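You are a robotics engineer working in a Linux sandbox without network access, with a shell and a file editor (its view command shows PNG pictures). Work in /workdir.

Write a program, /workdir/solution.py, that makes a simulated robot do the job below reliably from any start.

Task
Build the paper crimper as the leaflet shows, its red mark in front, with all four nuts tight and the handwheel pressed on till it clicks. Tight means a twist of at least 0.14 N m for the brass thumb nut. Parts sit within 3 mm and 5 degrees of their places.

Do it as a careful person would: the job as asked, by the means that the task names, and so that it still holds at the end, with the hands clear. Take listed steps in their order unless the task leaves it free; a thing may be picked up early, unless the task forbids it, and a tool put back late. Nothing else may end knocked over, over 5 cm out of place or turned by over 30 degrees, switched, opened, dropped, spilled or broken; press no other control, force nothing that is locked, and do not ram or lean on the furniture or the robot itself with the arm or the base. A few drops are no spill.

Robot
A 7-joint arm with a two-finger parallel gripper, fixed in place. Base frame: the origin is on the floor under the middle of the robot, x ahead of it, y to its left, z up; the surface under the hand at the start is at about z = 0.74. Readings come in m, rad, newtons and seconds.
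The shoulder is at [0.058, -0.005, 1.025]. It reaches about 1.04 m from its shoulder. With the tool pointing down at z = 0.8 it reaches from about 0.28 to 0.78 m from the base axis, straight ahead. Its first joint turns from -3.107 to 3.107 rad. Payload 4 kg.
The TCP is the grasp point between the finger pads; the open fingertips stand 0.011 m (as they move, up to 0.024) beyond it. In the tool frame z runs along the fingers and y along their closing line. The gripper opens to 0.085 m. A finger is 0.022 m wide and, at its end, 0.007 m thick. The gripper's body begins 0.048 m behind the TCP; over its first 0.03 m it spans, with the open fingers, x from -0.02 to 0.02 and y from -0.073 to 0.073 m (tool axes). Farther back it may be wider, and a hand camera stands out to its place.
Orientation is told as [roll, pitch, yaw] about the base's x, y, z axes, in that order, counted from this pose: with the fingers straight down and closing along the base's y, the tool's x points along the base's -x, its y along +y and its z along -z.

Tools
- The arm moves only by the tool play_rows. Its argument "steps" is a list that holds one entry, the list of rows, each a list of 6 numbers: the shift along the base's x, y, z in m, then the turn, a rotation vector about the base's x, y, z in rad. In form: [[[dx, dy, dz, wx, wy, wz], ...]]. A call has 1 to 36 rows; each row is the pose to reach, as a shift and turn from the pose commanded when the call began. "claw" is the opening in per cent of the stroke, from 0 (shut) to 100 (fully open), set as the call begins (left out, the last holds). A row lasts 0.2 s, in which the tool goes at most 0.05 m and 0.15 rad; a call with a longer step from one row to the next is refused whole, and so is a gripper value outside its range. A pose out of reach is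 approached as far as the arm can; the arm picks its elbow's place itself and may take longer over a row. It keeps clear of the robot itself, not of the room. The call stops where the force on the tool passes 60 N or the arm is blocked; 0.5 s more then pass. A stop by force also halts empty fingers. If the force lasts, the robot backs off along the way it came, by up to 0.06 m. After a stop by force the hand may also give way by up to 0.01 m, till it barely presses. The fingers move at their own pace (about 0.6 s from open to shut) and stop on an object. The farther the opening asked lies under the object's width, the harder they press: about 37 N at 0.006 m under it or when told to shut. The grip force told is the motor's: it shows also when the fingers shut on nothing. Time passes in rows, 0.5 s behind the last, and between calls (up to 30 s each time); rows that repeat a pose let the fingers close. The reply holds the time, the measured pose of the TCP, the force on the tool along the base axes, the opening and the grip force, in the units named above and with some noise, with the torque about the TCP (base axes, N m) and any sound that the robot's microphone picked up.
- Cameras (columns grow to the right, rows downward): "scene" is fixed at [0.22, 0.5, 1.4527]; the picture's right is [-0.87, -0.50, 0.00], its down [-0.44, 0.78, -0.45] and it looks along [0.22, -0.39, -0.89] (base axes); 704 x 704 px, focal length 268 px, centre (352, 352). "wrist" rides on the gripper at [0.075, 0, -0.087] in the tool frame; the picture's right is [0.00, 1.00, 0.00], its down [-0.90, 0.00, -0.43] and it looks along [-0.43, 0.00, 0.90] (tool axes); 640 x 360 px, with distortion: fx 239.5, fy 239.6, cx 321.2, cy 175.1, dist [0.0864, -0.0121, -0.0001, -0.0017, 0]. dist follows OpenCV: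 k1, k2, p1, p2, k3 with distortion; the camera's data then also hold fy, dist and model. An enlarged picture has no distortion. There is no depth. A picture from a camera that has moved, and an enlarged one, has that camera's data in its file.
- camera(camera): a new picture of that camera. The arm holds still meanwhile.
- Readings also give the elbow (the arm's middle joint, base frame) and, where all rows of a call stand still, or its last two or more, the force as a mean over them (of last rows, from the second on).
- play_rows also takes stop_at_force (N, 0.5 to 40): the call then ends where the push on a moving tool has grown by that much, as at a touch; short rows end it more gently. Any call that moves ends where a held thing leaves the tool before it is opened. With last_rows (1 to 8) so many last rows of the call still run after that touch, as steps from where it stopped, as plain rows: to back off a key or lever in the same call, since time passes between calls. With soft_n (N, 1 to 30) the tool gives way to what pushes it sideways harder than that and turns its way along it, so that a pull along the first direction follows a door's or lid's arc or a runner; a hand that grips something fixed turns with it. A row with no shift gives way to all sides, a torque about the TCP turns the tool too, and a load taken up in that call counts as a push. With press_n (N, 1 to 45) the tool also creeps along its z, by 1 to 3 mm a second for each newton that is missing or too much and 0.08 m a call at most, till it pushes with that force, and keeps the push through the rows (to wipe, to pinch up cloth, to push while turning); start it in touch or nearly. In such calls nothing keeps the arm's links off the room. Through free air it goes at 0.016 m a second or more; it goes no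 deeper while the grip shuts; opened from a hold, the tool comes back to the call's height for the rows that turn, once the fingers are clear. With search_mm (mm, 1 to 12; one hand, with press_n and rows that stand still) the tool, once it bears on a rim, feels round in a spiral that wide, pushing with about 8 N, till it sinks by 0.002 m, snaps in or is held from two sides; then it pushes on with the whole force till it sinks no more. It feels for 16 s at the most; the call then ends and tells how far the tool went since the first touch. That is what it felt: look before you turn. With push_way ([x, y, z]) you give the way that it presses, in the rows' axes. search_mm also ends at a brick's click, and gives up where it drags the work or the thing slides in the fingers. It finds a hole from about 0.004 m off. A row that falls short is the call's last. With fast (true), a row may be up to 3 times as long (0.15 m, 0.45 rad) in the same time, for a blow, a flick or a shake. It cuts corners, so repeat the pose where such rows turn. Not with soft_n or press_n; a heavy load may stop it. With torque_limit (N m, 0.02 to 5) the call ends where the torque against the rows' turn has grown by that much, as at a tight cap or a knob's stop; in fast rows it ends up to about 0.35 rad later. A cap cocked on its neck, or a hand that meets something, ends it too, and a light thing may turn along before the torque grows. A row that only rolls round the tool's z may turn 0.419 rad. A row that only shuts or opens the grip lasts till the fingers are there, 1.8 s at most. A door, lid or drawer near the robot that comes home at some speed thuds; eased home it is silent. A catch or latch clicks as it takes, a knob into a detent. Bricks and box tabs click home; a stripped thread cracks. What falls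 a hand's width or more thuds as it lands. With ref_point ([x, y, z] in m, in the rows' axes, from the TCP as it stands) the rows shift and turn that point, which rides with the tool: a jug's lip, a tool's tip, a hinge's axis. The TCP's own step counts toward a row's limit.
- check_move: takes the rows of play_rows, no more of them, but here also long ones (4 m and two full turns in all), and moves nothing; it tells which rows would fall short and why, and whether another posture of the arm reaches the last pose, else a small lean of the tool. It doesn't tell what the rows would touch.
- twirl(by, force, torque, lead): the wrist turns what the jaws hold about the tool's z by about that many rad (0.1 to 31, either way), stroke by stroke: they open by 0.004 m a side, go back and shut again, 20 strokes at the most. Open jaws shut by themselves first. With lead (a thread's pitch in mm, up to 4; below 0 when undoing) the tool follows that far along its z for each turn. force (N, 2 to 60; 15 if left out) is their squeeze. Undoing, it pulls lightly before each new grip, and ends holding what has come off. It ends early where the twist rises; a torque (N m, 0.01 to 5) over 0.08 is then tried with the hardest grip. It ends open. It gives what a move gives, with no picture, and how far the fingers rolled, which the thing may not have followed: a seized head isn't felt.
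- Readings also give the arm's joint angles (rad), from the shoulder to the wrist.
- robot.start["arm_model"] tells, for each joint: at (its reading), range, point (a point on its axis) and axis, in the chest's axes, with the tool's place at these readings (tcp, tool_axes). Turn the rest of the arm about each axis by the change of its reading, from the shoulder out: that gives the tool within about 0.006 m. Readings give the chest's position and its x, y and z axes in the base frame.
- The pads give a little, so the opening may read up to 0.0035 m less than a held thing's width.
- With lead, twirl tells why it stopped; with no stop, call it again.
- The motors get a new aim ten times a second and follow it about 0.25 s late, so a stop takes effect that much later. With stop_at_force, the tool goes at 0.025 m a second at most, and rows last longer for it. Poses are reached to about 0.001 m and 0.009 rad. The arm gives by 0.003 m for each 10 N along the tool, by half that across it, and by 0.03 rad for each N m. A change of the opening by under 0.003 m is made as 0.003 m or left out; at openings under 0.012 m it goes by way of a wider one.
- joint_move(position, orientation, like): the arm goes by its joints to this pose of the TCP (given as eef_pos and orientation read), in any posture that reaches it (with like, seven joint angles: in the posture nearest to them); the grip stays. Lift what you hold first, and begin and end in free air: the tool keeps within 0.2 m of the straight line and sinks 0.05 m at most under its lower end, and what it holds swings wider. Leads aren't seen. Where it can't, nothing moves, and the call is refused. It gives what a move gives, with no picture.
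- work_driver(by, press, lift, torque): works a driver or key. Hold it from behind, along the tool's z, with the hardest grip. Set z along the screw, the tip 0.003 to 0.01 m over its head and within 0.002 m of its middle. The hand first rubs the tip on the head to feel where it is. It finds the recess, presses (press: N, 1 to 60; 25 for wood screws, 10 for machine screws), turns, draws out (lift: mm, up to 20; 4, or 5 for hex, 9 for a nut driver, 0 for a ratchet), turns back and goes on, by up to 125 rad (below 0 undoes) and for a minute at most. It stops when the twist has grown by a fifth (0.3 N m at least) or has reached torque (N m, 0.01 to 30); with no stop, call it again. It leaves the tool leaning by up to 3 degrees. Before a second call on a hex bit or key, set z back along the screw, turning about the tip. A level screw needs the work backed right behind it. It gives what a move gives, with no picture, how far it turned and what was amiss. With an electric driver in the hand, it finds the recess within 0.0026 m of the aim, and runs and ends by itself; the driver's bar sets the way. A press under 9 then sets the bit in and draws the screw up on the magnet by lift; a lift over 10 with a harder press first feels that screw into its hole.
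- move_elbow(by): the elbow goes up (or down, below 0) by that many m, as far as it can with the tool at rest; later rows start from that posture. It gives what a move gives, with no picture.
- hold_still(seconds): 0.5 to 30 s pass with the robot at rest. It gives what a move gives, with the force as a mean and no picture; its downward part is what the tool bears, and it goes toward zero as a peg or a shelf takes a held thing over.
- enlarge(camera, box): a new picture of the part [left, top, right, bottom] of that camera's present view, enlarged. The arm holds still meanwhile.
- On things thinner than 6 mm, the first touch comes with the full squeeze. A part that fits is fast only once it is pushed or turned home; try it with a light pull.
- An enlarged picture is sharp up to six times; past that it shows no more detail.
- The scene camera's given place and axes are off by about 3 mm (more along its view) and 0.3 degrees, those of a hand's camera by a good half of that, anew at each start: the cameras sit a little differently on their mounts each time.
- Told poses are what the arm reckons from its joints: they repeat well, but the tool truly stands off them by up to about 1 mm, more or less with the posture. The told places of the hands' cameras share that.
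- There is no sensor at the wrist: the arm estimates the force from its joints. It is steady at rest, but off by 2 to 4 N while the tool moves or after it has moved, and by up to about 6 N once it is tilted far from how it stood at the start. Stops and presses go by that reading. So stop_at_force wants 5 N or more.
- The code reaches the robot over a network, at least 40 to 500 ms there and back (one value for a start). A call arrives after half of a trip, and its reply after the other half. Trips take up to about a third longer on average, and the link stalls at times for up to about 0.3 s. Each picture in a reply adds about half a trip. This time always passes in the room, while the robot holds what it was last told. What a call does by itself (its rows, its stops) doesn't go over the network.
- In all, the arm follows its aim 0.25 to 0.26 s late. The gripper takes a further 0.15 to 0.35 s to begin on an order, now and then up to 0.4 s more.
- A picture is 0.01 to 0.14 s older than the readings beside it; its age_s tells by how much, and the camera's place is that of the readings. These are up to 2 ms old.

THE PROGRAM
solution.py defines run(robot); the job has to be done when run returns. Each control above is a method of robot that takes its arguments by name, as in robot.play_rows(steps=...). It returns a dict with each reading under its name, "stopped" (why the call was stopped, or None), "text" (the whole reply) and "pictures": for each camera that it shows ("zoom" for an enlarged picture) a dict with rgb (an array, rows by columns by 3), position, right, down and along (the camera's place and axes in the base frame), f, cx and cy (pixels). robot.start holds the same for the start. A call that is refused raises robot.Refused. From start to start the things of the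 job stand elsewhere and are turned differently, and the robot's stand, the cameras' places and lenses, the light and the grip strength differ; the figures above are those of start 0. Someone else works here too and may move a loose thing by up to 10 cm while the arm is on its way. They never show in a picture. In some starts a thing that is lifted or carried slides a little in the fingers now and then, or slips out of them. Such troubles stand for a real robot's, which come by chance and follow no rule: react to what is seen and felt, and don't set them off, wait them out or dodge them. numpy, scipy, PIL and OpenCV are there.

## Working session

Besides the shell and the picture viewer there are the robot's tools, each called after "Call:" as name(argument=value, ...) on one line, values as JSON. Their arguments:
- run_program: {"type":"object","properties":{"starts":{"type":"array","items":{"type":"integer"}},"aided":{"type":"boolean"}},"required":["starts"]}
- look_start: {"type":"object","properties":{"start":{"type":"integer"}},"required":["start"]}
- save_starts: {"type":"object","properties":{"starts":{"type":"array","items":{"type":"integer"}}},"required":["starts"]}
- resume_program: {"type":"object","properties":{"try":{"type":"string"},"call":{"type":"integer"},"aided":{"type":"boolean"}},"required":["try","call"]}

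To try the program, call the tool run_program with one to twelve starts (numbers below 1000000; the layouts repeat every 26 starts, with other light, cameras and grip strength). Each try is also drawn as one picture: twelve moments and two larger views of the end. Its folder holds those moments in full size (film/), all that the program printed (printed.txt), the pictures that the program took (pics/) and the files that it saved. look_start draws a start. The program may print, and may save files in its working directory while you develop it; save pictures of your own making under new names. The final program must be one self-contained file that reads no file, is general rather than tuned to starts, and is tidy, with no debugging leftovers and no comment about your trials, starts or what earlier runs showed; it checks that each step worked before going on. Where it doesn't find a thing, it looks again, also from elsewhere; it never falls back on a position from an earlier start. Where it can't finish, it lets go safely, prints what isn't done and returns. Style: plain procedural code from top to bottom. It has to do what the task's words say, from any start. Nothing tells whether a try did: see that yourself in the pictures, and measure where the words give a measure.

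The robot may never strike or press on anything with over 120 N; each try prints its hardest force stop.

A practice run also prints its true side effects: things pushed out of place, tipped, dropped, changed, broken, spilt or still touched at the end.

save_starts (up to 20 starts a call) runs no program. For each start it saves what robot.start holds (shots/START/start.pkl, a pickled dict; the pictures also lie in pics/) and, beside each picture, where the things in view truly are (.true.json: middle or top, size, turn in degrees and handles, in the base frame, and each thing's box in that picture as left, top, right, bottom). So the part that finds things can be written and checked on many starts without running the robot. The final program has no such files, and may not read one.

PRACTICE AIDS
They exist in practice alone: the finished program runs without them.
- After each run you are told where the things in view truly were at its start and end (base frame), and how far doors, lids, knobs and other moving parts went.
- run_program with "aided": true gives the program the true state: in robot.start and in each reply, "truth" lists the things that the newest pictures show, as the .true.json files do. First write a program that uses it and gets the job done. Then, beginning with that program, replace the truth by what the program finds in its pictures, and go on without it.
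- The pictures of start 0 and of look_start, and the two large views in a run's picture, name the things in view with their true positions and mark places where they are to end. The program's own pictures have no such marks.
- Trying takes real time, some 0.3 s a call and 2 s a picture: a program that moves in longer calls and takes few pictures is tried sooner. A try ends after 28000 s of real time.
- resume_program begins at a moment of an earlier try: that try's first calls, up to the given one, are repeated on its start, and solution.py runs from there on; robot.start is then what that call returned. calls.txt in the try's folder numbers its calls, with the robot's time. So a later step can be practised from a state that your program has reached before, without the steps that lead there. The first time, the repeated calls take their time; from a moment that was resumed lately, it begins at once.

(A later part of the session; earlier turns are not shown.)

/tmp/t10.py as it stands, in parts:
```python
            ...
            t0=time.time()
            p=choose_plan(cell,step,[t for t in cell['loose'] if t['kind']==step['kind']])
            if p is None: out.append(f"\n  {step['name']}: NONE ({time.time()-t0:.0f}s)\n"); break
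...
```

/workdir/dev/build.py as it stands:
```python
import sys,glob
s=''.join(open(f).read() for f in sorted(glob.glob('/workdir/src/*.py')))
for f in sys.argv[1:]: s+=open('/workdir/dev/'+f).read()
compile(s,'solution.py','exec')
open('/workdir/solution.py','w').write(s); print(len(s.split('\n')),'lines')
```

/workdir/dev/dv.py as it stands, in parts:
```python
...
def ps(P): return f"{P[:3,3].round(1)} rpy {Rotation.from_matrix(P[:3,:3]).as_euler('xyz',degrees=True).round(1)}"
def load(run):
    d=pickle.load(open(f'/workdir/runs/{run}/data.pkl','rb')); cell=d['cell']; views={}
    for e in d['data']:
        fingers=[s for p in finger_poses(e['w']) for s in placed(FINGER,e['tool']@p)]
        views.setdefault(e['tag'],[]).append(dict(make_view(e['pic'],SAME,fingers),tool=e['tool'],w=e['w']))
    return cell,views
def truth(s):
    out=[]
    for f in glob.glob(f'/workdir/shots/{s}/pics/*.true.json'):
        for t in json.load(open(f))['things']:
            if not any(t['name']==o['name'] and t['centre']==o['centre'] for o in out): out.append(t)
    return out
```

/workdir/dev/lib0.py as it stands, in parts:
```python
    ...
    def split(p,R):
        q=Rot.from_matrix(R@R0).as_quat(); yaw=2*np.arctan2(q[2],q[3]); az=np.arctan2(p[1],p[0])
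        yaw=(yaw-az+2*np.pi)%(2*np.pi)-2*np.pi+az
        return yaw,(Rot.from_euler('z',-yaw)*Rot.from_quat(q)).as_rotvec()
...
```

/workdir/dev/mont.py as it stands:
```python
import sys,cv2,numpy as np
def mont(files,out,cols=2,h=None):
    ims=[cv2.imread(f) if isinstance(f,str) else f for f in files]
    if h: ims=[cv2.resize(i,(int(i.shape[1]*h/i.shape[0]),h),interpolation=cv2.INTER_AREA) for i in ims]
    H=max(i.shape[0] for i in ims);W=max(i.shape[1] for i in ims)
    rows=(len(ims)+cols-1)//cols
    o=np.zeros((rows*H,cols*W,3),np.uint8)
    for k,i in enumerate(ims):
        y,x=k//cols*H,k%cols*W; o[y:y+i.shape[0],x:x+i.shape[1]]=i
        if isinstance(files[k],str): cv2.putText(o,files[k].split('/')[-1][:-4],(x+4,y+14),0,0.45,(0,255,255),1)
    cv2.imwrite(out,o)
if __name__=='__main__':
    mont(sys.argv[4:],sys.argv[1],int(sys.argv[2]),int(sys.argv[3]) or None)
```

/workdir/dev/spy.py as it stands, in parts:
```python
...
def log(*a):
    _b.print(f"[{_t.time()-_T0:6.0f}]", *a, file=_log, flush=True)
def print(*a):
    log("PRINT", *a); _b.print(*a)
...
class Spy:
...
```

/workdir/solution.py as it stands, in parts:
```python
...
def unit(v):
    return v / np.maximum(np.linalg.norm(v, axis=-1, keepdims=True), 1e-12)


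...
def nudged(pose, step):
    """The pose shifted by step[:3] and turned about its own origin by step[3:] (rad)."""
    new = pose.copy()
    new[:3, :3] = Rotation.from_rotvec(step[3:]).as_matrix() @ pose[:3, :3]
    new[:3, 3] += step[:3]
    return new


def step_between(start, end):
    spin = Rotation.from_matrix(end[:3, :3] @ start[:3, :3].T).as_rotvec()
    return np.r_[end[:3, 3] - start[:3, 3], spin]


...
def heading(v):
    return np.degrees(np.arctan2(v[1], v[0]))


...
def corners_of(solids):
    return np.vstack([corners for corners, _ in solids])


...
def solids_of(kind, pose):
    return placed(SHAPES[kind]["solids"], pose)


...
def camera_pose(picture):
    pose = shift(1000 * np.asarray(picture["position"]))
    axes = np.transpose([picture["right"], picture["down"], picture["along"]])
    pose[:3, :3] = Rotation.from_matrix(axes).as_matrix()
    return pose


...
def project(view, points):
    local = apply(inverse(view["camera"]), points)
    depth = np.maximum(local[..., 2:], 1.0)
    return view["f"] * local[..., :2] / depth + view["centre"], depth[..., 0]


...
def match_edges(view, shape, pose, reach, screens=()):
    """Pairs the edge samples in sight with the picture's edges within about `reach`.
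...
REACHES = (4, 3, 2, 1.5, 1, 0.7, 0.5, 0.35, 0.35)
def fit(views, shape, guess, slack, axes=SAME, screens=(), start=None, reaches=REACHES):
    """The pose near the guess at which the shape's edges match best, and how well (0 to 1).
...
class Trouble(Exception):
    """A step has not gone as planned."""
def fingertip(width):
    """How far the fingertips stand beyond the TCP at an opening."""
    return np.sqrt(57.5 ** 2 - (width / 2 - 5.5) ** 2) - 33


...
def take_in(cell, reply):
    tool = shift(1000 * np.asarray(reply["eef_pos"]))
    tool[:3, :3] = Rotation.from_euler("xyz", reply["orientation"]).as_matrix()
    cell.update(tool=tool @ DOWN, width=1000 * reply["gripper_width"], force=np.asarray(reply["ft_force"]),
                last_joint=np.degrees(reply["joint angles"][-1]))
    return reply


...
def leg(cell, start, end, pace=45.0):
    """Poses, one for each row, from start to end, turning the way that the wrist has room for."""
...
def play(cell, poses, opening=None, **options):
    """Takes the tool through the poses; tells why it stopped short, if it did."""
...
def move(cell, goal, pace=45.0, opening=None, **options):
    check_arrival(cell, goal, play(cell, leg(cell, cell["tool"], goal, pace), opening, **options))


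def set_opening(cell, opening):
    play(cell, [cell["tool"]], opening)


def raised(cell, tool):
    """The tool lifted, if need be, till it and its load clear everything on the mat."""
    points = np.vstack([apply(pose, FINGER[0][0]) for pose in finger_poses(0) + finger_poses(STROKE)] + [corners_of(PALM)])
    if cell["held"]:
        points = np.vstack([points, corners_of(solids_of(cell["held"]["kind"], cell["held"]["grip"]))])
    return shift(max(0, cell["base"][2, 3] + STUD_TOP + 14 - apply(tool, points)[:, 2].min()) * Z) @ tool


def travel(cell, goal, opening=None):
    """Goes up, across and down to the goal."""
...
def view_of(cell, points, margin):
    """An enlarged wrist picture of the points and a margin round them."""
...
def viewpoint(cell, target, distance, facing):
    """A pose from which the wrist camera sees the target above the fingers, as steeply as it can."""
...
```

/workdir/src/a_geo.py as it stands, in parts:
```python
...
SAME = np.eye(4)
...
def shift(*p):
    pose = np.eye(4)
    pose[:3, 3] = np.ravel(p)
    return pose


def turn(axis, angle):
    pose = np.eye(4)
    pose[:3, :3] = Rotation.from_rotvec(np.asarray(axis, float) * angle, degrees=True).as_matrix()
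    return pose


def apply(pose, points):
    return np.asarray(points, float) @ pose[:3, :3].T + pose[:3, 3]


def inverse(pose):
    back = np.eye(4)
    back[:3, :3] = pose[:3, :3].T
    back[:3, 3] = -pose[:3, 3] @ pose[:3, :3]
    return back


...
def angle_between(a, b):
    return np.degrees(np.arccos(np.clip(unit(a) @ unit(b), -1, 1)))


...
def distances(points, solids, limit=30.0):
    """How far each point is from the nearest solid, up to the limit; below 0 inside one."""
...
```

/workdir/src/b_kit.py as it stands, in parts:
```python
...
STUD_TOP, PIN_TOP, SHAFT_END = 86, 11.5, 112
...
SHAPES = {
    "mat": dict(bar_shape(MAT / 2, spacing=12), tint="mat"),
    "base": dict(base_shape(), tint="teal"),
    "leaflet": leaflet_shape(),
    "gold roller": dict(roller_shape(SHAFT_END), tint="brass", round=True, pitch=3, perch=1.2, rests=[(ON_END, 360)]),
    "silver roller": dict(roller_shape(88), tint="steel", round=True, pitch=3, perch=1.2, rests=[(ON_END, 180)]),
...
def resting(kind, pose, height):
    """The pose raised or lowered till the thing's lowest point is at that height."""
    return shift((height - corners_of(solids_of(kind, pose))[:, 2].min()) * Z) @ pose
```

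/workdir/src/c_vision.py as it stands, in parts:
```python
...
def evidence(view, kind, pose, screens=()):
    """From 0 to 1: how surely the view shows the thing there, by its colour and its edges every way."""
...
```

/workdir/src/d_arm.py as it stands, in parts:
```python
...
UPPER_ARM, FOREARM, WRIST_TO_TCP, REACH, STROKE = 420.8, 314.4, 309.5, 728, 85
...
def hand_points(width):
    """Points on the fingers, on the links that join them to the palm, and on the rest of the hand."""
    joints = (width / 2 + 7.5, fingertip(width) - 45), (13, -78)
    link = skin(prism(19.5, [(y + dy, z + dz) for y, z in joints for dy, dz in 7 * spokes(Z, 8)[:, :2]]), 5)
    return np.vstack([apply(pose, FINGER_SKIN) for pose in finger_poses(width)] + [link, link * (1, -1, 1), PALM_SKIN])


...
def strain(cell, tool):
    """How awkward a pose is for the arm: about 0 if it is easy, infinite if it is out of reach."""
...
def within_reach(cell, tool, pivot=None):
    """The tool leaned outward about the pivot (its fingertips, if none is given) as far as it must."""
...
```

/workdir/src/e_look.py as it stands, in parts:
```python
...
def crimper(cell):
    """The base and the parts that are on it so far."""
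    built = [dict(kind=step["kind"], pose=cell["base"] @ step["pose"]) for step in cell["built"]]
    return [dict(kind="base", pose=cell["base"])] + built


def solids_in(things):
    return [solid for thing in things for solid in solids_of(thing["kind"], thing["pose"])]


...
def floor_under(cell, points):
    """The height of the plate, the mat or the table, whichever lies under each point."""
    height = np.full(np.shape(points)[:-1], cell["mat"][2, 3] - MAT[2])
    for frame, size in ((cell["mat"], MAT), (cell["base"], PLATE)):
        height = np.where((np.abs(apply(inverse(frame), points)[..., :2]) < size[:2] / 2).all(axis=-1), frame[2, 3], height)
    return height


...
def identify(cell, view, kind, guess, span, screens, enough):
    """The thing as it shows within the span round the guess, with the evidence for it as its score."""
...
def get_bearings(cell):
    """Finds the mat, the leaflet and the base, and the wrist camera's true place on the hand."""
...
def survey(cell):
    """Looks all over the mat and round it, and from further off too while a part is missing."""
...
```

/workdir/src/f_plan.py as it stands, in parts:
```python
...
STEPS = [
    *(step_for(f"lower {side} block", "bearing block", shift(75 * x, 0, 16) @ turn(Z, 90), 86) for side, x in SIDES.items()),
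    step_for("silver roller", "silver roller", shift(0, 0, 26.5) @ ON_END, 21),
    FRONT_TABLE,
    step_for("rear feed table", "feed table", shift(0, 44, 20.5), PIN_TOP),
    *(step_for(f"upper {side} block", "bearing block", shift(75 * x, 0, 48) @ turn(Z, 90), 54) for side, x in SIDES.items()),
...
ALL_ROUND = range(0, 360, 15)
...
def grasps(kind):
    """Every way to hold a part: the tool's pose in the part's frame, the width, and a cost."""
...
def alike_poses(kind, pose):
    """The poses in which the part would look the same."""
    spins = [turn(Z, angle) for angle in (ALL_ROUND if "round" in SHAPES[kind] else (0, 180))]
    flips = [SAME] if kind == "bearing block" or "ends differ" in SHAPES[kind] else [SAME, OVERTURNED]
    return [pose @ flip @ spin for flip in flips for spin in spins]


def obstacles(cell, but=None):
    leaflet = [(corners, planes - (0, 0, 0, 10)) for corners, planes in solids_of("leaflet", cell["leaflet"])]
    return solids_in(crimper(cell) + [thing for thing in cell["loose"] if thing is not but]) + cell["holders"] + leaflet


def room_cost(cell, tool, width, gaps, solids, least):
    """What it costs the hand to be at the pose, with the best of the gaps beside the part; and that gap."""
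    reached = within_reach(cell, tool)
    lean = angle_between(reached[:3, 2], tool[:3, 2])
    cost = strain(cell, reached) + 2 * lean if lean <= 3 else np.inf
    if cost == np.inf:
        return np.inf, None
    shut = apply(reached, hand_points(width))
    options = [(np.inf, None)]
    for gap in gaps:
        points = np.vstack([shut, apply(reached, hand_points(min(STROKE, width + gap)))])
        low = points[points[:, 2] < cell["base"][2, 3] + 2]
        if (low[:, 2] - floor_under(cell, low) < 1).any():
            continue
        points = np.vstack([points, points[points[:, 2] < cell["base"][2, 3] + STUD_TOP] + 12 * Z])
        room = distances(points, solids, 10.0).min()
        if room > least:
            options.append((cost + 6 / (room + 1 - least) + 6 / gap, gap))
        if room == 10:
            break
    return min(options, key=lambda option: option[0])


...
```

View /tmp/leaf.png

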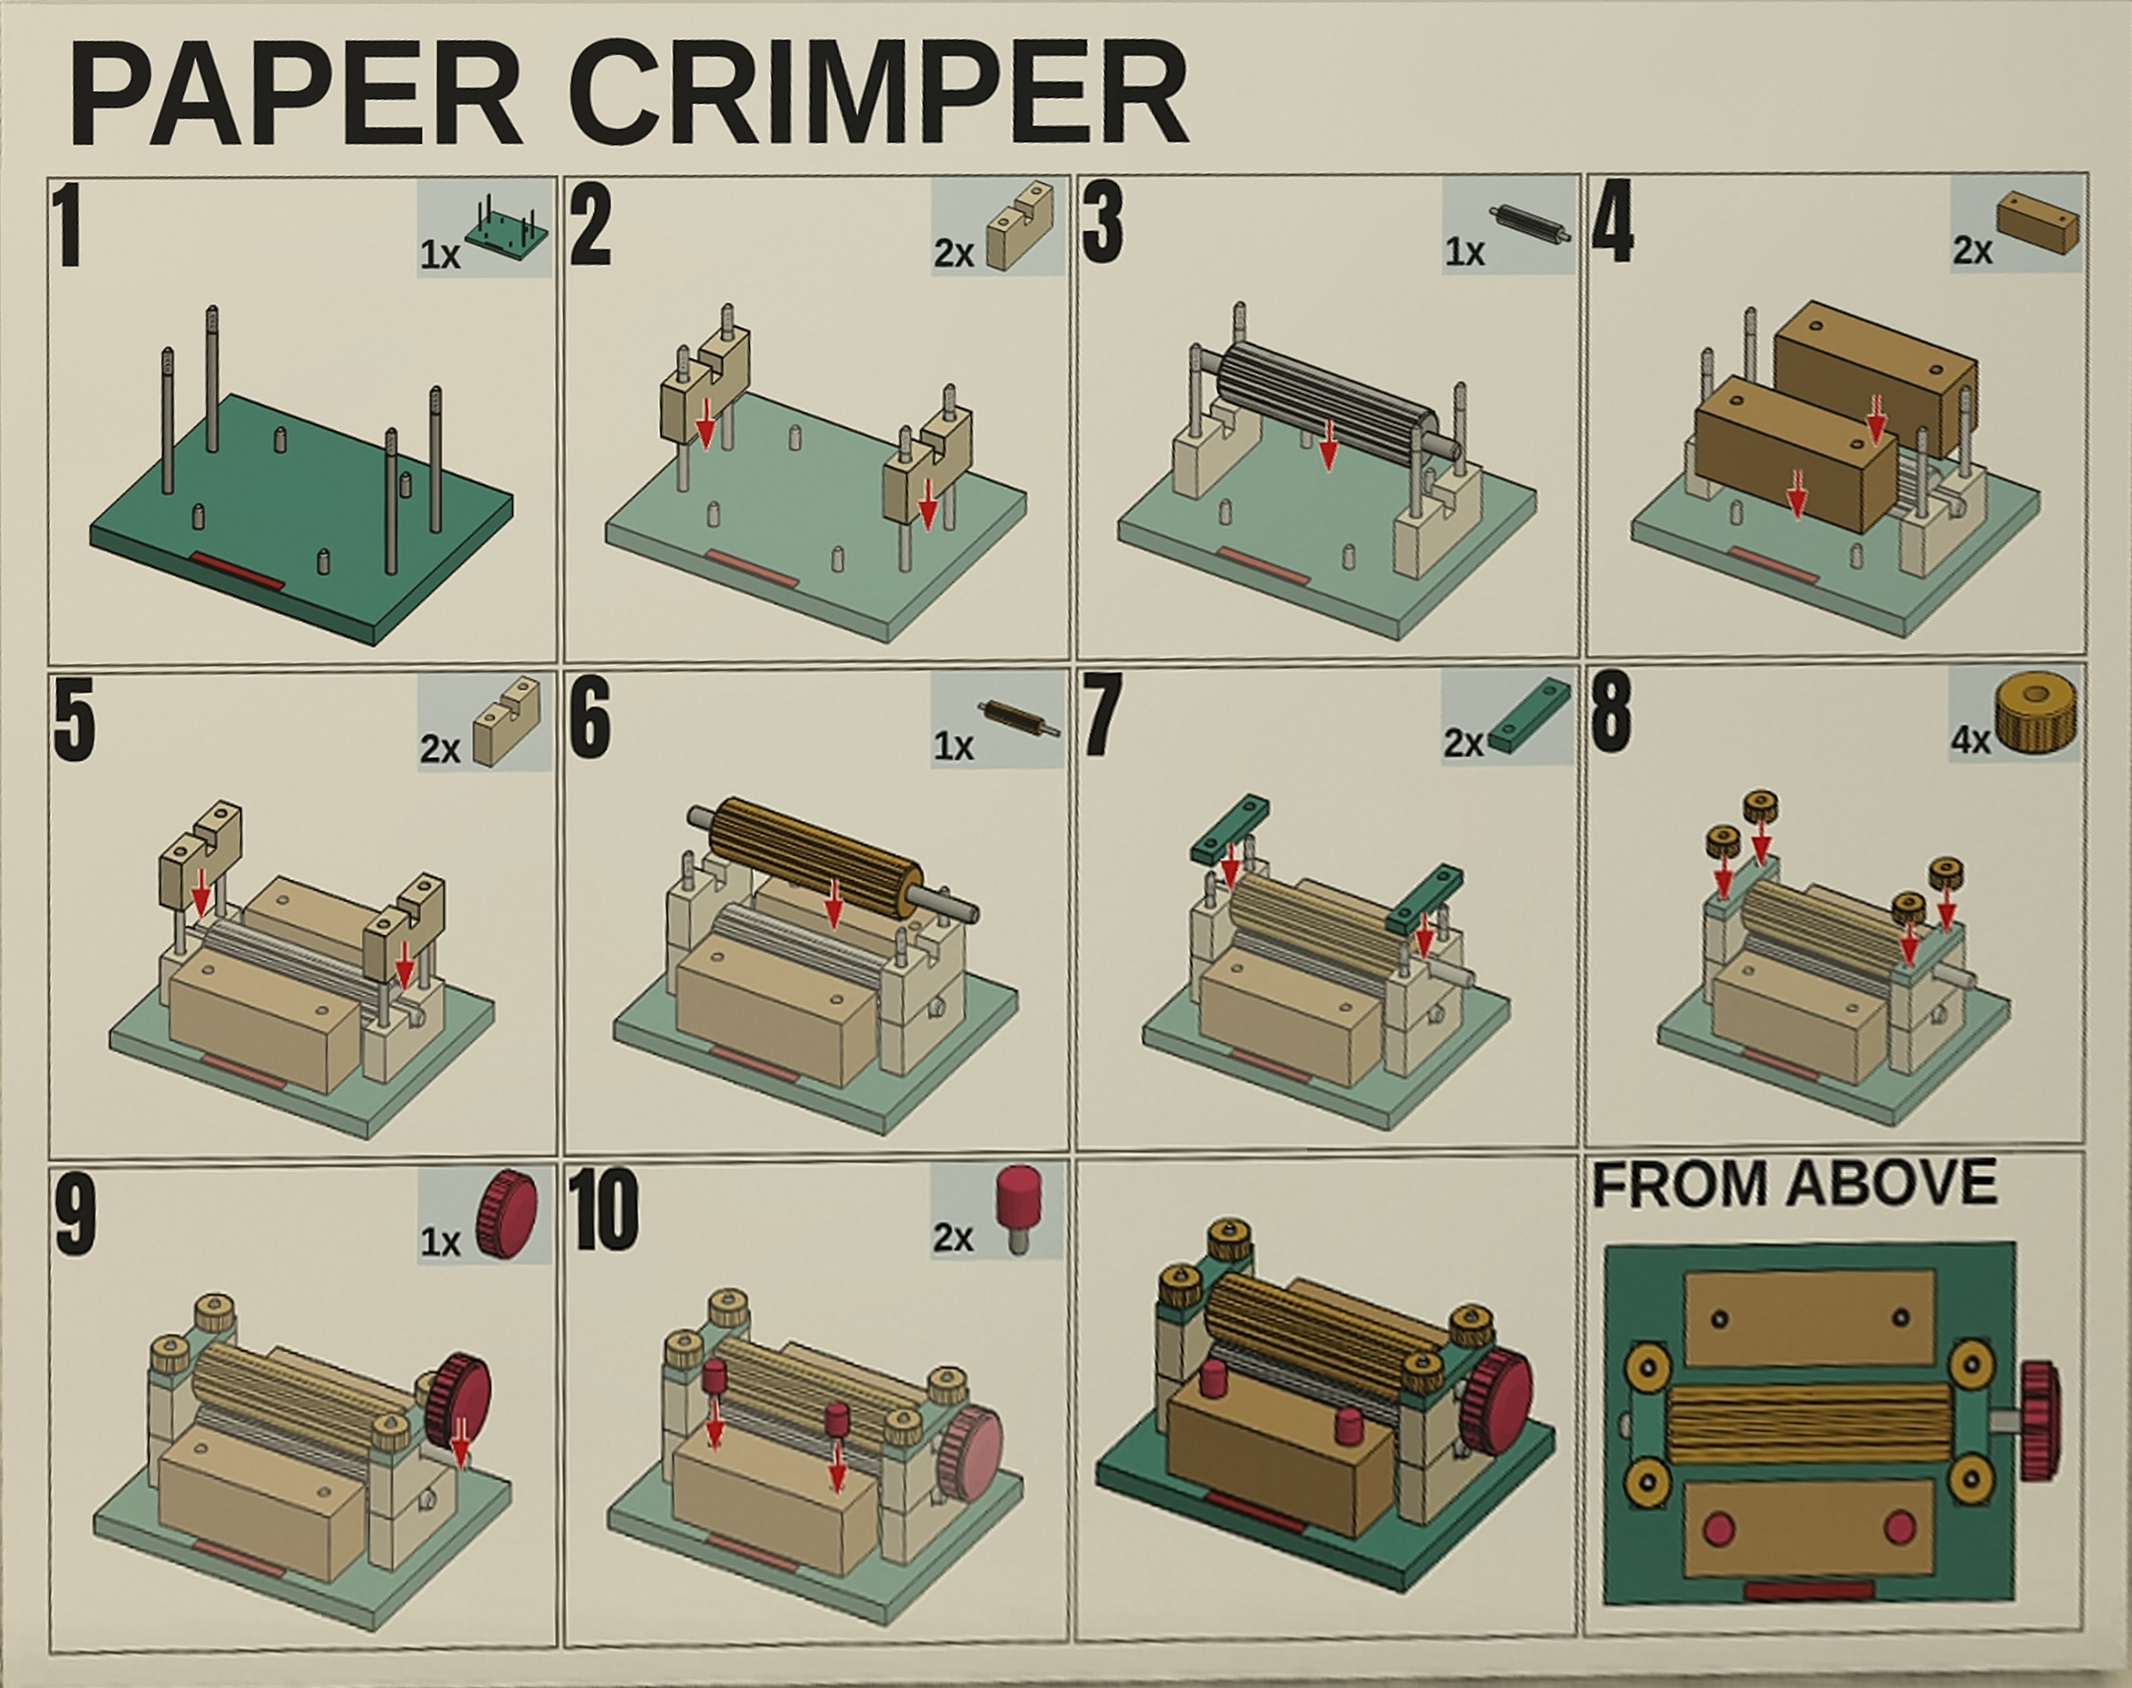

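```bash
cd /workdir && python3 - <<'EOF'
s=open('src/f_plan.py').read()
a=s.index("def room_cost"); 
new='''def reach_cost(cell, tool):
    reached = within_reach(cell, tool)
    lean = angle_between(reached[:3, 2], tool[:3, 2])
    return strain(cell, reached) + 2 * lean if lean <= 3 else np.inf


def room_cost(cell, tool, width, gaps, solids, least):
    """How cramped the hand is at the pose, with the best of the gaps beside the part; and that gap."""
    tool = within_reach(cell, tool)
    shut = apply(tool, hand_points(width))
    options = [(np.inf, None)]
    for gap in gaps:
        points = np.vstack([shut, apply(tool, hand_points(min(STROKE, width + gap)))])
        low = points[points[:, 2] < cell["base"][2, 3] + 2]
        if (low[:, 2] - floor_under(cell, low) < 1).any():
            continue
        points = np.vstack([points, points[points[:, 2] < cell["base"][2, 3] + STUD_TOP] + 12 * Z])
        room = distances(points, solids, 10.0).min()
        if room > least:
            options.append((6 / (room + 1 - least) + 6 / gap, gap))
        if room == 10:
            break
    return min(options, key=lambda option: option[0])


def near(solids, point):
    return [solid for solid in solids if distances(point[None], [solid], 250.0)[0] < 250]


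def tilt_cost(tools, steepest):
    tilt = np.degrees(np.arccos(np.clip(-tools[..., 2, 2], -1, 1)))
    return np.where(tilt <= steepest, (tilt / 22) ** 2 + tilt / 30, np.inf)


def best_goal(cell, option, goals, steepest, solids, known):
    """Of the goals the one to which a part so held is best brought: the cost, the goal, the gap to let go."""
    best = np.inf, None, None
    tools = np.array(goals) @ option["grasp"]
    for goal, tool, cost in zip(goals, tools, tilt_cost(tools, steepest)):
        if cost < best[0]:
            facts = known.setdefault((tool.round(2) + 0.0).tobytes(), {})
            if "reach" not in facts:
                facts["reach"] = reach_cost(cell, tool)
            if cost + facts["reach"] + 2 < best[0]:
                if "room" not in facts:
                    facts["room"], facts["gap"] = room_cost(cell, tool, option["width"], (8, 4), solids, 0.2)
                best = min(best, (cost + facts["reach"] + facts["room"], goal, facts["gap"]), key=lambda entry: entry[0])
    return best


def plan_for(cell, thing, goals, steepest, limit=40):
    """A good way to take the thing to one of the goals, or None if all cost more than the limit."""
    solids = obstacles(cell, thing)
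    here, there = near(solids, thing["pose"][:3, 3]), near(solids, goals[0][:3, 3])
    options = grasps(thing["kind"])
    tools = np.array([option["grasp"] for option in options])
    least_after = np.min([tilt_cost(goal @ tools, steepest) for goal in goals], axis=0)
    least_before = tilt_cost(thing["pose"] @ tools, 62) + [option["cost"] for option in options]
    best, known = None, {}
    for i in np.argsort(least_before + least_after):
        if least_before[i] + least_after[i] + 3 >= limit:
            break
        before = least_before[i] + reach_cost(cell, thing["pose"] @ tools[i])
        if before + least_after[i] + 2.5 < limit:
            after, goal, release = best_goal(cell, options[i], goals, steepest, there, known)
            if before + after + 1.2 < limit:
                cost, gap = room_cost(cell, thing["pose"] @ tools[i], options[i]["width"], (14, 7), here, 1.0)
                if before + after + cost < limit:
                    limit = before + after + cost
                    best = dict(options[i], thing=thing, cost=limit, goal=goal, gap=gap, release=release)
    return best


def free_spot(cell, kind, but=None):
    """Poses for a part set down in its usual way where the mat is clear and handy."""
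    spots = apply(cell["mat"], list(itertools.product(range(-290, 291, 10), range(-90, 91, 10), [6])))
    room = distances(spots, obstacles(cell, but), 120.0)
    spot = spots[np.argmax(room - 0.2 * np.abs(np.linalg.norm(spots[:, :2], axis=1) - 520))]
    rest = resting(kind, shift(spot) @ SHAPES[kind]["rests"][0][0], cell["mat"][2, 3])
    flips = alike_poses(kind, SAME)[::len(ALL_ROUND) if "round" in SHAPES[kind] else 2]
    return [shift(spot) @ turn(Z, angle) @ shift(-spot) @ rest @ flip for angle in range(0, 360, 30) for flip in flips]


def choose_plan(cell, step, thing):
    """How to get the thing to the step's place: at once, or by first setting it down nearby."""
    best = plan_for(cell, thing, alike_poses(step["kind"], cell["base"] @ step["pose"]), step["steepest"])
    if best:
        best["direct"] = True
    if step["kind"] != "guide peg" and (not best or best["cost"] > 24):
        plan = plan_for(cell, thing, free_spot(cell, step["kind"], thing), 62, best["cost"] - 10 if best else 40)
        best = dict(plan, direct=False) if plan else best
    return best
'''
open('src/f_plan.py','w').write(s[:a]+new)
t=open('/tmp/t10.py').read()
t=t.replace("p=choose_plan(cell,step,[t for t in cell['loose'] if t['kind']==step['kind']])","p=choose_plan(cell,step,[t for t in cell['loose'] if t['kind']==step['kind']][0])")
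open('/tmp/t10.py','w').write(t)
EOF
(python3 /tmp/t10.py 0 1 2 3 4 > /tmp/o1.txt 2>&1 &  python3 /tmp/t10.py 5 6 7 8 9 11 > /tmp/o2.txt 2>&1; wait); cat /tmp/o1.txt /tmp/o2.txt
```

```text
START 0 
   left peg: c5 w14 gap14/8 tilt 0/0 wind 29/51 tip 46  (5s)
START 1 
START 2 
   lower left block: c9 w70 gap14/8 tilt 0/0 wind 60/71 tip 25  (5s)
   lower right block: c18 w70 gap14/8 tilt 41/40 wind -114/-74 tip 14  (1s)
   
  rear feed table: NONE (0s)

   right cap: c9 w16 gap7/8 tilt 5/5 wind 51/-5 tip 67  (6s)
   right peg: c6 w14 gap14/8 tilt 0/0 wind 2/-53 tip 49  (29s)
START 3 
   right cap: c11 w16 gap14/8 tilt 14/15 wind -28/-5 tip 67  (2s)
   left peg: c5 w14 gap14/8 tilt 0/0 wind 59/10 tip 46  (5s)
   right peg: c6 w14 gap14/8 tilt 0/0 wind -2/-55 tip 49  (26s)
START 4 
   
  upper right block: NONE (0s)

   
  left cap: NONE (8s)

   
  right cap: NONE (9s)

   left peg: c5 w14 gap14/8 tilt 5/5 wind 8/23 tip 46  (6s)
   
  right peg: NONE (40s)

START 5 
   lower left block: c9 w70 gap14/8 tilt 0/0 wind -14/-73 tip 25  (5s)
   rear feed table: c13 w40 gap14/4 tilt 6/5 wind 4/-82 tip 34  (2s)
   left cap: c8 w16 gap14/8 tilt 0/0 wind 36/17 tip 67  (4s)
   
  right cap: NONE (7s)

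   rear left nut: c6 w22 gap14/8 tilt 5/5 wind -5/-53 tip -11 SETDOWN (0s)
   left peg: c6 w14 gap14/8 tilt 5/5 wind -57/60 tip 47  (19s)
   right peg: c6 w14 gap14/8 tilt 0/0 wind 73/-39 tip 46  (23s)
START 6 
   right peg: c5 w14 gap14/8 tilt 0/0 wind -56/-37 tip 46  (16s)
START 7 
   
  left cap: NONE (3s)

   
  right cap: NONE (3s)

   left peg: c5 w14 gap14/8 tilt 0/0 wind 72/22 tip 46  (5s)
START 8 
   right cap: c12 w70 gap7/8 tilt 2/5 wind -52/-85 tip 67  (5s)
   left peg: c6 w14 gap14/8 tilt 0/0 wind -1/5 tip 49  (32s)
   right peg: c4 w14 gap14/8 tilt 0/0 wind 26/-46 tip 46  (4s)
START 9 
   
  left cap: NONE (9s)

   
  right cap: NONE (12s)

   left peg: c5 w14 gap14/8 tilt 0/0 wind 28/27 tip 46  (5s)
   right peg: c4 w14 gap14/8 tilt 0/0 wind -42/-39 tip 46  (4s)
START 11 
   left cap: c15 w16 gap14/8 tilt 12/10 wind 25/-10 tip 67  (3s)
```

```bash
cd /workdir && cat > /tmp/t11.py <<'EOF'
exec(open('dev/dv.py').read())
for s,kinds in ((2,['feed table','bearing block']),(4,['bearing block','bearing cap','guide peg']),(5,['bearing cap','thumb nut']),(7,['bearing cap']),(9,['bearing cap'])):
    cell=pickle.load(open(f'/tmp/cell{s}.pkl','rb'))
    tr=truth(s)
    print('START',s,'base',ps(cell['base']),'mat',ps(cell['mat']))
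    for t in cell['loose']:
        if t['kind'] in kinds:
            o=min(tr,key=lambda o:np.linalg.norm(1000*np.array(o['centre'][:2])-t['pose'][:2,3]))
            print('  ',t['kind'],ps(t['pose']),round(t['score'],2),'inmat',apply(inverse(cell['mat']),t['pose'][:3,3]).round(0),'| true',o['name'],o['centre'],o.get('size'),o.get('tilt'))
print(tr[0])
EOF
python3 /tmp/t11.py
```

```text
START 2 base [376.7 506.2 761.3] rpy [  0.    0.  -43.5] mat [335.4 462.8 747.3] rpy [ -0.    0.  -43.4]
   feed table [116.8 552.2 767.8] rpy [  0.   -0.  -43.5] 0.72 inmat [-220.  -85.   20.] | true feed table [0.119, 0.551, 0.768] [0.116, 0.04, 0.041] 0
   feed table [175.3 793.  767.8] rpy [  0.    0.  -17.1] 0.68 inmat [-343.  130.   20.] | true feed table [0.178, 0.792, 0.768] [0.116, 0.04, 0.041] 0
   bearing block [188.2 499.7 763.3] rpy [-0.  0. 46.] 0.79 inmat [-132.  -74.   16.] | true bearing block [0.19, 0.499, 0.764] [0.016, 0.07, 0.032] 0
   bearing block [260.2 752.8 763.9] rpy [-0.8 11.8 40. ] 0.66 inmat [-254.  159.   17.] | true bearing block [0.264, 0.752, 0.762] [0.016, 0.07, 0.032] 11
   bearing block [ 96.9 708.7 763.4] rpy [ -0.6   0.6 -23.4] 0.64 inmat [-342.   15.   16.] | true bearing block [0.099, 0.708, 0.764] [0.016, 0.07, 0.032] 0
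   bearing block [177.1 608.6 763.3] rpy [ 0.   0.  91.6] 0.62 inmat [-215.   -3.   16.] | true bearing block [0.179, 0.607, 0.764] [0.016, 0.07, 0.032] 0
START 4 base [452.3 431.1 760.9] rpy [  0.   0. -45.] mat [409.9 388.8 746.9] rpy [ -0.    0.  -44.9]
   bearing block [164.8 545.4 762.9] rpy [  0.   -0.  -27.7] 0.82 inmat [-284.  -62.   16.] | true bearing block [0.165, 0.545, 0.764] [0.016, 0.07, 0.032] 0
   bearing block [261.  591.2 762.9] rpy [-0.  -0.  13.3] 0.81 inmat [-248.   38.   16.] | true bearing block [0.261, 0.59, 0.764] [0.016, 0.07, 0.032] 0
   bearing block [194.3 399.7 761.2] rpy [-0.4 -0.6  4. ] 0.79 inmat [-160. -145.   14.] | true bearing block [0.194, 0.4, 0.764] [0.016, 0.07, 0.032] 0
   bearing block [206.4 710.4 746.9] rpy [  90.     0.  -126.7] 0.53 inmat [-371.   84.   -0.] | true bearing block [0.206, 0.71, 0.748] [0.016, 0.07, 0.032] 90
   bearing cap [479.6 123.9 749.4] rpy [ 4.6  0.1 98.9] 0.84 inmat [ 236. -138.    3.] | true bearing cap [0.479, 0.123, 0.752] [0.016, 0.07, 0.008] 0
   bearing cap [526.5 307.1 750.9] rpy [-0.   0.  10.3] 0.81 inmat [140.  25.   4.] | true bearing cap [0.526, 0.307, 0.752] [0.016, 0.07, 0.008] 0
   guide peg [726.2 262.1 765.3] rpy [  3.8  -1.6 -56.9] 0.65 inmat [313. 134.  18.] | true paper guide peg [0.725, 0.262, 0.761] [0.014, 0.014, 0.026] 0
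   guide peg [544.9 213.5 753.8] rpy [90.  89.7 69.1] 0.31 inmat [219. -29.   7.] | true brass thumb nut [0.614, 0.24, 0.753] [0.022, 0.021, 0.011] 0
START 5 base [558.6 427.6 763.1] rpy [  0.    0.  141.3] mat [482.9 384.9 749.1] rpy [ -0.  -0. -45.]
   bearing cap [535.8 257.1 753.1] rpy [ 0.   0.  62.7] 0.84 inmat [128. -53.   4.] | true bearing cap [0.536, 0.257, 0.752] [0.016, 0.07, 0.008] 0
   bearing cap [793.2 282.1 753.4] rpy [-22.5   2.5 129. ] 0.73 inmat [292. 147.   4.] | true bearing cap [0.792, 0.281, 0.752] [0.016, 0.07, 0.008] 0
   thumb nut [720.7 203.4 751.8] rpy [ -7.8  -1.5 -44.9] 0.66 inmat [296.  40.   3.] | true brass thumb nut [0.685, 0.24, 0.753] [0.022, 0.021, 0.011] 0
   thumb nut [763.4 246.5 751. ] rpy [  2.8  -0.3 -39.5] 0.54 inmat [296. 100.   2.] | true brass thumb nut [0.763, 0.247, 0.753] [0.022, 0.021, 0.011] 0
   thumb nut [686.  239.5 754.4] rpy [  0.   -0.  -33.5] 0.43 inmat [246.  41.   5.] | true brass thumb nut [0.685, 0.24, 0.753] [0.022, 0.021, 0.011] 0
   thumb nut [727.9 281.4 754.4] rpy [ -0.   0. -45.] 0.42 inmat [246. 100.   5.] | true brass thumb nut [0.728, 0.282, 0.753] [0.022, 0.021, 0.011] 0
START 7 base [452.  430.2 761.6] rpy [  0.    0.  -44.8] mat [413.3 384.5 747.5] rpy [  0.   0. -45.]
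   bearing cap [769.3 241.1 748.6] rpy [39.2  0.8 42.1] 0.76 inmat [353. 150.   1.] | true bearing cap [0.769, 0.241, 0.748] [0.016, 0.07, 0.008] 37
   bearing cap [477.8  96.5 749.5] rpy [  7.2  -8.2 -10.6] 0.54 inmat [ 249. -158.    2.] | true bearing cap [0.477, 0.097, 0.75] [0.016, 0.07, 0.008] 14
START 9 base [486.7 395.4 761.2] rpy [  0.    0.  -45.2] mat [444.8 353.  747.2] rpy [  0.   0. -45.]
   bearing cap [718.4 280.  749.9] rpy [  5.7   2.  -29.5] 0.63 inmat [245. 142.   3.] | true bearing cap [0.718, 0.279, 0.752] [0.016, 0.07, 0.008] 0
   bearing cap [578.6 267.6 751.2] rpy [  0.   -0.  -36.1] 0.53 inmat [155.  34.   4.] | true bearing cap [0.58, 0.267, 0.752] [0.016, 0.07, 0.008] 0
{'name': 'crimper base', 'centre': [0.487, 0.395, 0.798], 'size': [0.19, 0.15, 0.1], 'yaw': -45.0, 'tilt': 0, 'foot_top_z': [0.748, 0.848], 'box': [569, 44, 676, 179]}
```

```bash
cd /workdir && python3 - <<'EOF'
s=open('src/f_plan.py').read()
s=s.replace('''def reach_cost(cell, tool):
    reached = within_reach(cell, tool)
    lean = angle_between(reached[:3, 2], tool[:3, 2])
    return strain(cell, reached) + 2 * lean if lean <= 3 else np.inf''','''def reach_cost(cell, tool, most_lean):
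    reached = within_reach(cell, tool)
    lean = angle_between(reached[:3, 2], tool[:3, 2])
    return strain(cell, reached) + 1.5 * lean if lean <= most_lean else np.inf''')
s=s.replace('facts["reach"] = reach_cost(cell, tool)','facts["reach"] = reach_cost(cell, tool, 3)')
s=s.replace('reach_cost(cell, thing["pose"] @ tools[i])','reach_cost(cell, thing["pose"] @ tools[i], 12)')
open('src/f_plan.py','w').write(s)
open('dev/build.py','w').write('''import sys,glob
s=''.join(open(f).read() for f in sorted(glob.glob('/workdir/src/*.py')))
if len(sys.argv)==1: s=''.join(l for l in s.splitlines(True) if not l.rstrip().endswith('# DEV'))
for f in sys.argv[1:]: s+=open('/workdir/dev/'+f).read() if f.endswith('.py') else f+'\\n'
compile(s,'solution.py','exec')
open('/workdir/solution.py','w').write(s); print(len(s.split('\\n')),'lines')
''')
EOF
cat > src/g_pick.py <<'EOF'


# ---------------------------------------------------------------- picking up and setting down

SQUEEZE = 8


def feel_to(cell, goal, pace, force, opening=None, pivot=None):
    """Goes to the goal unless the hand meets that force; tells whether it went all the way."""
    poses = [within_reach(cell, pose, pivot) for pose in leg(cell, cell["tool"], goal, pace)]
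    return not play(cell, poses, opening, stop_at_force=force)


def holding(cell):
    return bool(cell["held"]) and abs(cell["width"] - cell["held"]["width"] + 1.5) < 3


def look_closely(cell, thing, span):
    """Measures a loose thing from where the hand is."""
    screens = solids_in(crimper(cell) + [other for other in cell["loose"] if other is not thing])
    view = view_of(cell, corners_of(solids_of(thing["kind"], thing["pose"])), span + 4)
    seen = identify(cell, view, thing["kind"], thing["pose"], span, screens, 0.7)
    show(view, "look", [(seen["kind"], seen["pose"])], screens, f"{seen['score']:.2f} moved {step_between(thing['pose'], seen['pose'])[:3]}")  # DEV
    if seen["score"] < 0.4:
        raise Trouble(f"the {thing['kind']} is not where it was")
    thing.update(seen)


def between_pads(kind, grip):
    """A part's pose in the hand once the pads have squared it up and centred it."""
    across = grip[1, :3]
    if "round" in SHAPES[kind]:
        square = unit(across * (1, 1, 0))
    else:
        square = np.round(across)
    square = grip[:3, :3] @ square
    return nudged(grip, np.r_[0, -grip[1, 3], 0, np.cross(square, Y)])


def pick_up(cell, plan):
    thing, width = plan["thing"], plan["width"]
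    opening = min(STROKE, width + plan["gap"])
    grasp = within_reach(cell, thing["pose"] @ plan["grasp"])
    top = corners_of(solids_of(thing["kind"], thing["pose"]))[:, 2].max()
    back = (top + 22 - apply(grasp, fingertip(opening) * Z)[2]) / -grasp[2, 2]
    travel(cell, within_reach(cell, grasp @ shift(-back * Z)), opening)
    before = thing["pose"]
    look_closely(cell, thing, 6)
    change = step_between(before, thing["pose"] @ min(alike_poses(thing["kind"], SAME), key=lambda spin: -np.trace(inverse(before) @ thing["pose"] @ spin)))
    if "round" in SHAPES[thing["kind"]]:
        change[3:] = np.cross(before[:3, 2], thing["pose"][:3, 2])
    if np.linalg.norm(change[:3]) > 4 or np.linalg.norm(change[3:]) > 0.2 or before[:3, 2] @ thing["pose"][:3, 2] < 0:
        return False
    thing["pose"] = nudged(before, change)
    grasp = within_reach(cell, thing["pose"] @ plan["grasp"])
    for left, pace in ((back - 16, 5), (4, 4), (0, 2)):
        if not feel_to(cell, grasp @ shift(-left * Z), pace, 10):
            raise Trouble(f"the fingers met something on the way to the {thing['kind']}")
    grip = between_pads(thing["kind"], inverse(cell["tool"]) @ thing["pose"])
    set_opening(cell, width - SQUEEZE)
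    cell["held"] = dict(kind=thing["kind"], grip=grip, width=width)
    if not holding(cell):
        raise Trouble(f"the fingers missed the {thing['kind']}")
    cell["loose"] = [other for other in cell["loose"] if other is not thing]
    if not feel_to(cell, shift(15 * Z) @ cell["tool"], 5, 20):
        raise Trouble(f"the {thing['kind']} did not come free")
    return True


def held_pose(cell):
    return cell["tool"] @ cell["held"]["grip"]


def measure_grip(cell):
    """Looks at the part in the hand, where it may have slid."""
    if not holding(cell):
        raise Trouble(f"the {cell['held']['kind']} slipped out of the fingers")
    kind = cell["held"]["kind"]
    shape = SHAPES[kind]
    view = view_of(cell, corners_of(solids_of(kind, held_pose(cell))), 9)
    tool, guess = cell["tool"], held_pose(cell)
    pose, _ = fit([view], shape, guess, (0.6, 0.2, 0.3, 0.3, 1, 0.3), tool, reaches=REACHES[4:])
    score = evidence(view, kind, pose)
    show(view, "grip", [(kind, pose)], (), f"{score:.2f} change {step_between(cell['held']['grip'], inverse(tool) @ pose) * (1, 1, 1, 57.3, 57.3, 57.3)}")  # DEV
    cell["held"]["grip"] = inverse(tool) @ pose


def let_go(cell, gap):
    """Opens the fingers by the gap and draws them back off the part."""
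    part = dict(kind=cell["held"]["kind"], pose=held_pose(cell), score=1.0)
    set_opening(cell, cell["held"]["width"] + gap)
    cell["held"] = None
    feel_to(cell, cell["tool"] @ shift(-28 * Z), 5, 15)
    return part


def set_down(cell, goal):
    travel(cell, within_reach(cell, shift(20 * Z) @ goal @ inverse(cell["held"]["grip"])))
    measure_grip(cell)
    tool = goal @ inverse(cell["held"]["grip"])
    if feel_to(cell, shift(3 * Z) @ tool, 5, 8):
        feel_to(cell, shift(-1 * Z) @ tool, 1, 5)
    cell["loose"].append(let_go(cell, 10))


def roominess(cell, thing):
    return distances(apply(thing["pose"], SHAPES[thing["kind"]]["edges"][::4, :3]), obstacles(cell, thing)).min()


def fetch(cell, step):
    """Picks up a part for the step, held so that it can be put on; gives the plan for that."""
    things = [thing for thing in cell["loose"] if thing["kind"] == step["kind"]]
    things.sort(key=lambda thing: -roominess(cell, thing) - 50 * (thing["score"] > SURE))
    for thing in things:
        for _ in range(5):
            spot = thing["pose"][:3, 3]
            travel(cell, raised(cell, viewpoint(cell, spot, 200, heading(spot), (0, -0.15, 1))), STROKE)
            look_closely(cell, thing, 10)
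            plan = choose_plan(cell, step, thing)
            log("plan", plan and {k: v for k, v in plan.items() if k in ("width", "cost", "gap", "release", "direct")})  # DEV
            if not plan:
                break
            if pick_up(cell, plan):
                if plan["direct"]:
                    return plan
                set_down(cell, plan["goal"])
                thing = cell["loose"][-1]
    raise Trouble(f"no {step['kind']} was found that the hand can take")
EOF
cat > src/h_put.py <<'EOF'


# ---------------------------------------------------------------- putting parts on

def measure_base(cell, step):
    """Looks at the base round the step's place, past the part in the hand."""
    seat = step["pose"][:3, 3]
    points = apply(cell["base"], [seat + 30 * Z, seat * (1, 1, 0), seat * (0.2, 0.2, 0)])
    view = view_of(cell, points, 45)
    screens = solids_in(crimper(cell)[1:]) + (solids_of(cell["held"]["kind"], held_pose(cell)) if cell["held"] else [])
    base, match = fit([view], SHAPES["base"], cell["base"], (0.7, 0.7, 0.3, 0.01, 0.01, 0.3), screens=screens, reaches=REACHES[2:])
    show(view, "base", [("base", base)], screens, f"{match:.2f} change {step_between(cell['base'], base) * (1, 1, 1, 57.3, 57.3, 57.3)}")  # DEV
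    if match < 0.25:
        raise Trouble("the base is not where it was")
    cell["base"] = base


def tool_for(cell, step, seat, left):
    """The tool's pose when the held part has so far left to go to its seat, given on the base."""
    return cell["base"] @ shift(-left * step["way"]) @ seat @ inverse(cell["held"]["grip"])


def left_to_go(cell, step):
    return (step["pose"][:3, 3] - (inverse(cell["base"]) @ held_pose(cell))[:3, 3]) @ step["way"]


def bring(cell, step, seat, left, pace, force):
    goal = tool_for(cell, step, seat, left)
    return feel_to(cell, goal, pace, force, pivot=(goal @ cell["held"]["grip"])[:3, 3])


def line_up(cell, step, seat):
    """Brings the held part to just before where it meets the crimper."""
    entry = step["entry"]
    for _ in range(2):
        measure_grip(cell)
        measure_base(cell, step)
        far = np.linalg.norm(tool_for(cell, step, seat, entry + 10)[:3, 3] - cell["tool"][:3, 3]) > 12
        if not far:
            break
        if not bring(cell, step, seat, entry + 10, 5, 10):
            raise Trouble("something is in the way")
    for left in (entry + 5, entry + 1.5):
        bring(cell, step, seat, left, 2, 8)
    log("lined up", ps(inverse(cell["base"] @ seat) @ held_pose(cell)))  # DEV


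def slide_on(cell, step, seat):
    entry = step["entry"]
    for left, pace, force in ((entry - 5, 1, 8), (3, 4, 12), (-2.5, 0.8, 6)):
        if not bring(cell, step, seat, left, pace, force):
            break
    log("left", left_to_go(cell, step), cell["force"])  # DEV
    return left_to_go(cell, step) < 2


def check_place(cell, step):
    seat = cell["base"] @ step["pose"]
    view = view_of(cell, corners_of(solids_of(step["kind"], seat)), 10)
    screens = solids_in(crimper(cell)[1:])
    pose, _ = fit([view], SHAPES[step["kind"]], seat, (1, 1, 1, 1, 1, 1), screens=screens, reaches=REACHES[3:])
    score = evidence(view, step["kind"], pose, screens)
    show(view, "check", [(step["kind"], pose)], screens, f"{score:.2f} off {step_between(seat, pose) * (1, 1, 1, 57.3, 57.3, 57.3)}")  # DEV


def put_on(cell, step, plan):
    seat = inverse(cell["base"]) @ plan["goal"]
    travel(cell, within_reach(cell, raised(cell, tool_for(cell, step, seat, step["entry"] + 10))))
    for _ in range(3):
        line_up(cell, step, seat)
        if step["kind"] in ("thumb nut", "handwheel"):
            return experiment(cell, step, seat)
        if slide_on(cell, step, seat):
            break
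        bring(cell, step, seat, step["entry"] + 10, 4, 25)
    else:
        raise Trouble(f"the {step['name']} did not go on")
    let_go(cell, plan["release"])
    move(cell, within_reach(cell, raised(cell, shift(15 * Z) @ cell["tool"])), 20)
    check_place(cell, step)
    cell["built"].append(step)
EOF
cat > src/i_run.py <<'EOF'


# ---------------------------------------------------------------- the job

def new_cell(robot):
    start = robot.start
    wrist = start["pictures"]["wrist"]
    cell = dict(robot=robot, held=None, built=[], loose=[], holders=None, correction=SAME, cast=np.zeros(2),
                shoulder=1000 * np.add(start["arm_model"]["point"][1], start["chest position"]),
                lens=dict(f=wrist["f"], centre=np.array([wrist["cx"], wrist["cy"]])))
    take_in(cell, start)
    cell["mount"] = inverse(cell["tool"]) @ camera_pose(wrist)
    return cell
EOF
cat > dev/show.py <<'EOF'
import os as _os
_shown = [0]
def show(view, tag, items, screens=(), text=""):
    _shown[0] += 1
    im = np.clip(view['image'][:, :, ::-1] * 1.15, 0, 255).astype(np.uint8).copy()
    for kind, pose in items:
        pts, n, gap, w = match_edges(view, SHAPES[kind] if isinstance(kind, str) else kind, pose, 0.35, screens)
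        for u, ww in zip(project(view, pts)[0], w):
            cv2.circle(im, (int(u[0] * 16), int(u[1] * 16)), 14, (0, 255, 0) if ww > 0.3 else (0, 0, 255), -1, cv2.LINE_AA, 4)
    cv2.putText(im, f"{_shown[0]} {tag} {text[:5]}", (4, 18), 0, .6, (0, 255, 255), 2)
    cv2.imwrite(f"v{_shown[0]:03d}_{tag}.jpg", im, [cv2.IMWRITE_JPEG_QUALITY, 85])
    v = dict(view); v['image'] = view['image'].astype(np.float16)
    if KEEP: _pk.dump(dict(view=v, items=items, screens=screens, cell={k: x for k, x in CELL[0].items() if k != 'robot'}), open(f"v{_shown[0]:03d}_{tag}.pkl", 'wb'))
    log(f"v{_shown[0]:03d}", tag, [(k if isinstance(k, str) else 'shape', ps(p)) for k, p in items], text)
KEEP = True
CELL = [None]
def checkpoint(cell, name):
    log("CHECKPOINT", name, "call", cell['robot'].n)
    _pk.dump(dict(n=cell['robot'].n, cell={k: v for k, v in cell.items() if k != 'robot'}), open(f"cp_{name}.pkl", 'wb'))
def restore(robot, blob):
    import base64, zlib
    d = _pk.loads(zlib.decompress(base64.b64decode(blob))); cell = d['cell']; cell['robot'] = robot; robot.n = d['n']
    cell['built'] = [next(s for s in STEPS if s['name'] == b['name']) for b in cell['built']]
    CELL[0] = cell
    return cell
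EOF
cat > dev/e5.py <<'EOF'
def run(robot):
    robot=Spy(robot)
    try:
        cell=CELL[0]=new_cell(robot)
        get_bearings(cell); log('base',ps(cell['base']),'corr',ps(cell['correction']))
        survey(cell)
        for t in cell['loose']: log(t['kind'],ps(t['pose']),round(t['score'],2))
        for i,step in enumerate(STEPS[:10]):
            checkpoint(cell,i); log('=====',step['name'])
            put_on(cell,step,fetch(cell,step))
        checkpoint(cell,10)
    except Exception:
        log(_tb.format_exc()); print(_tb.format_exc()[-300:])
EOF
python3 dev/build.py spy.py show.py e5.py
```

```text
1434 lines
```

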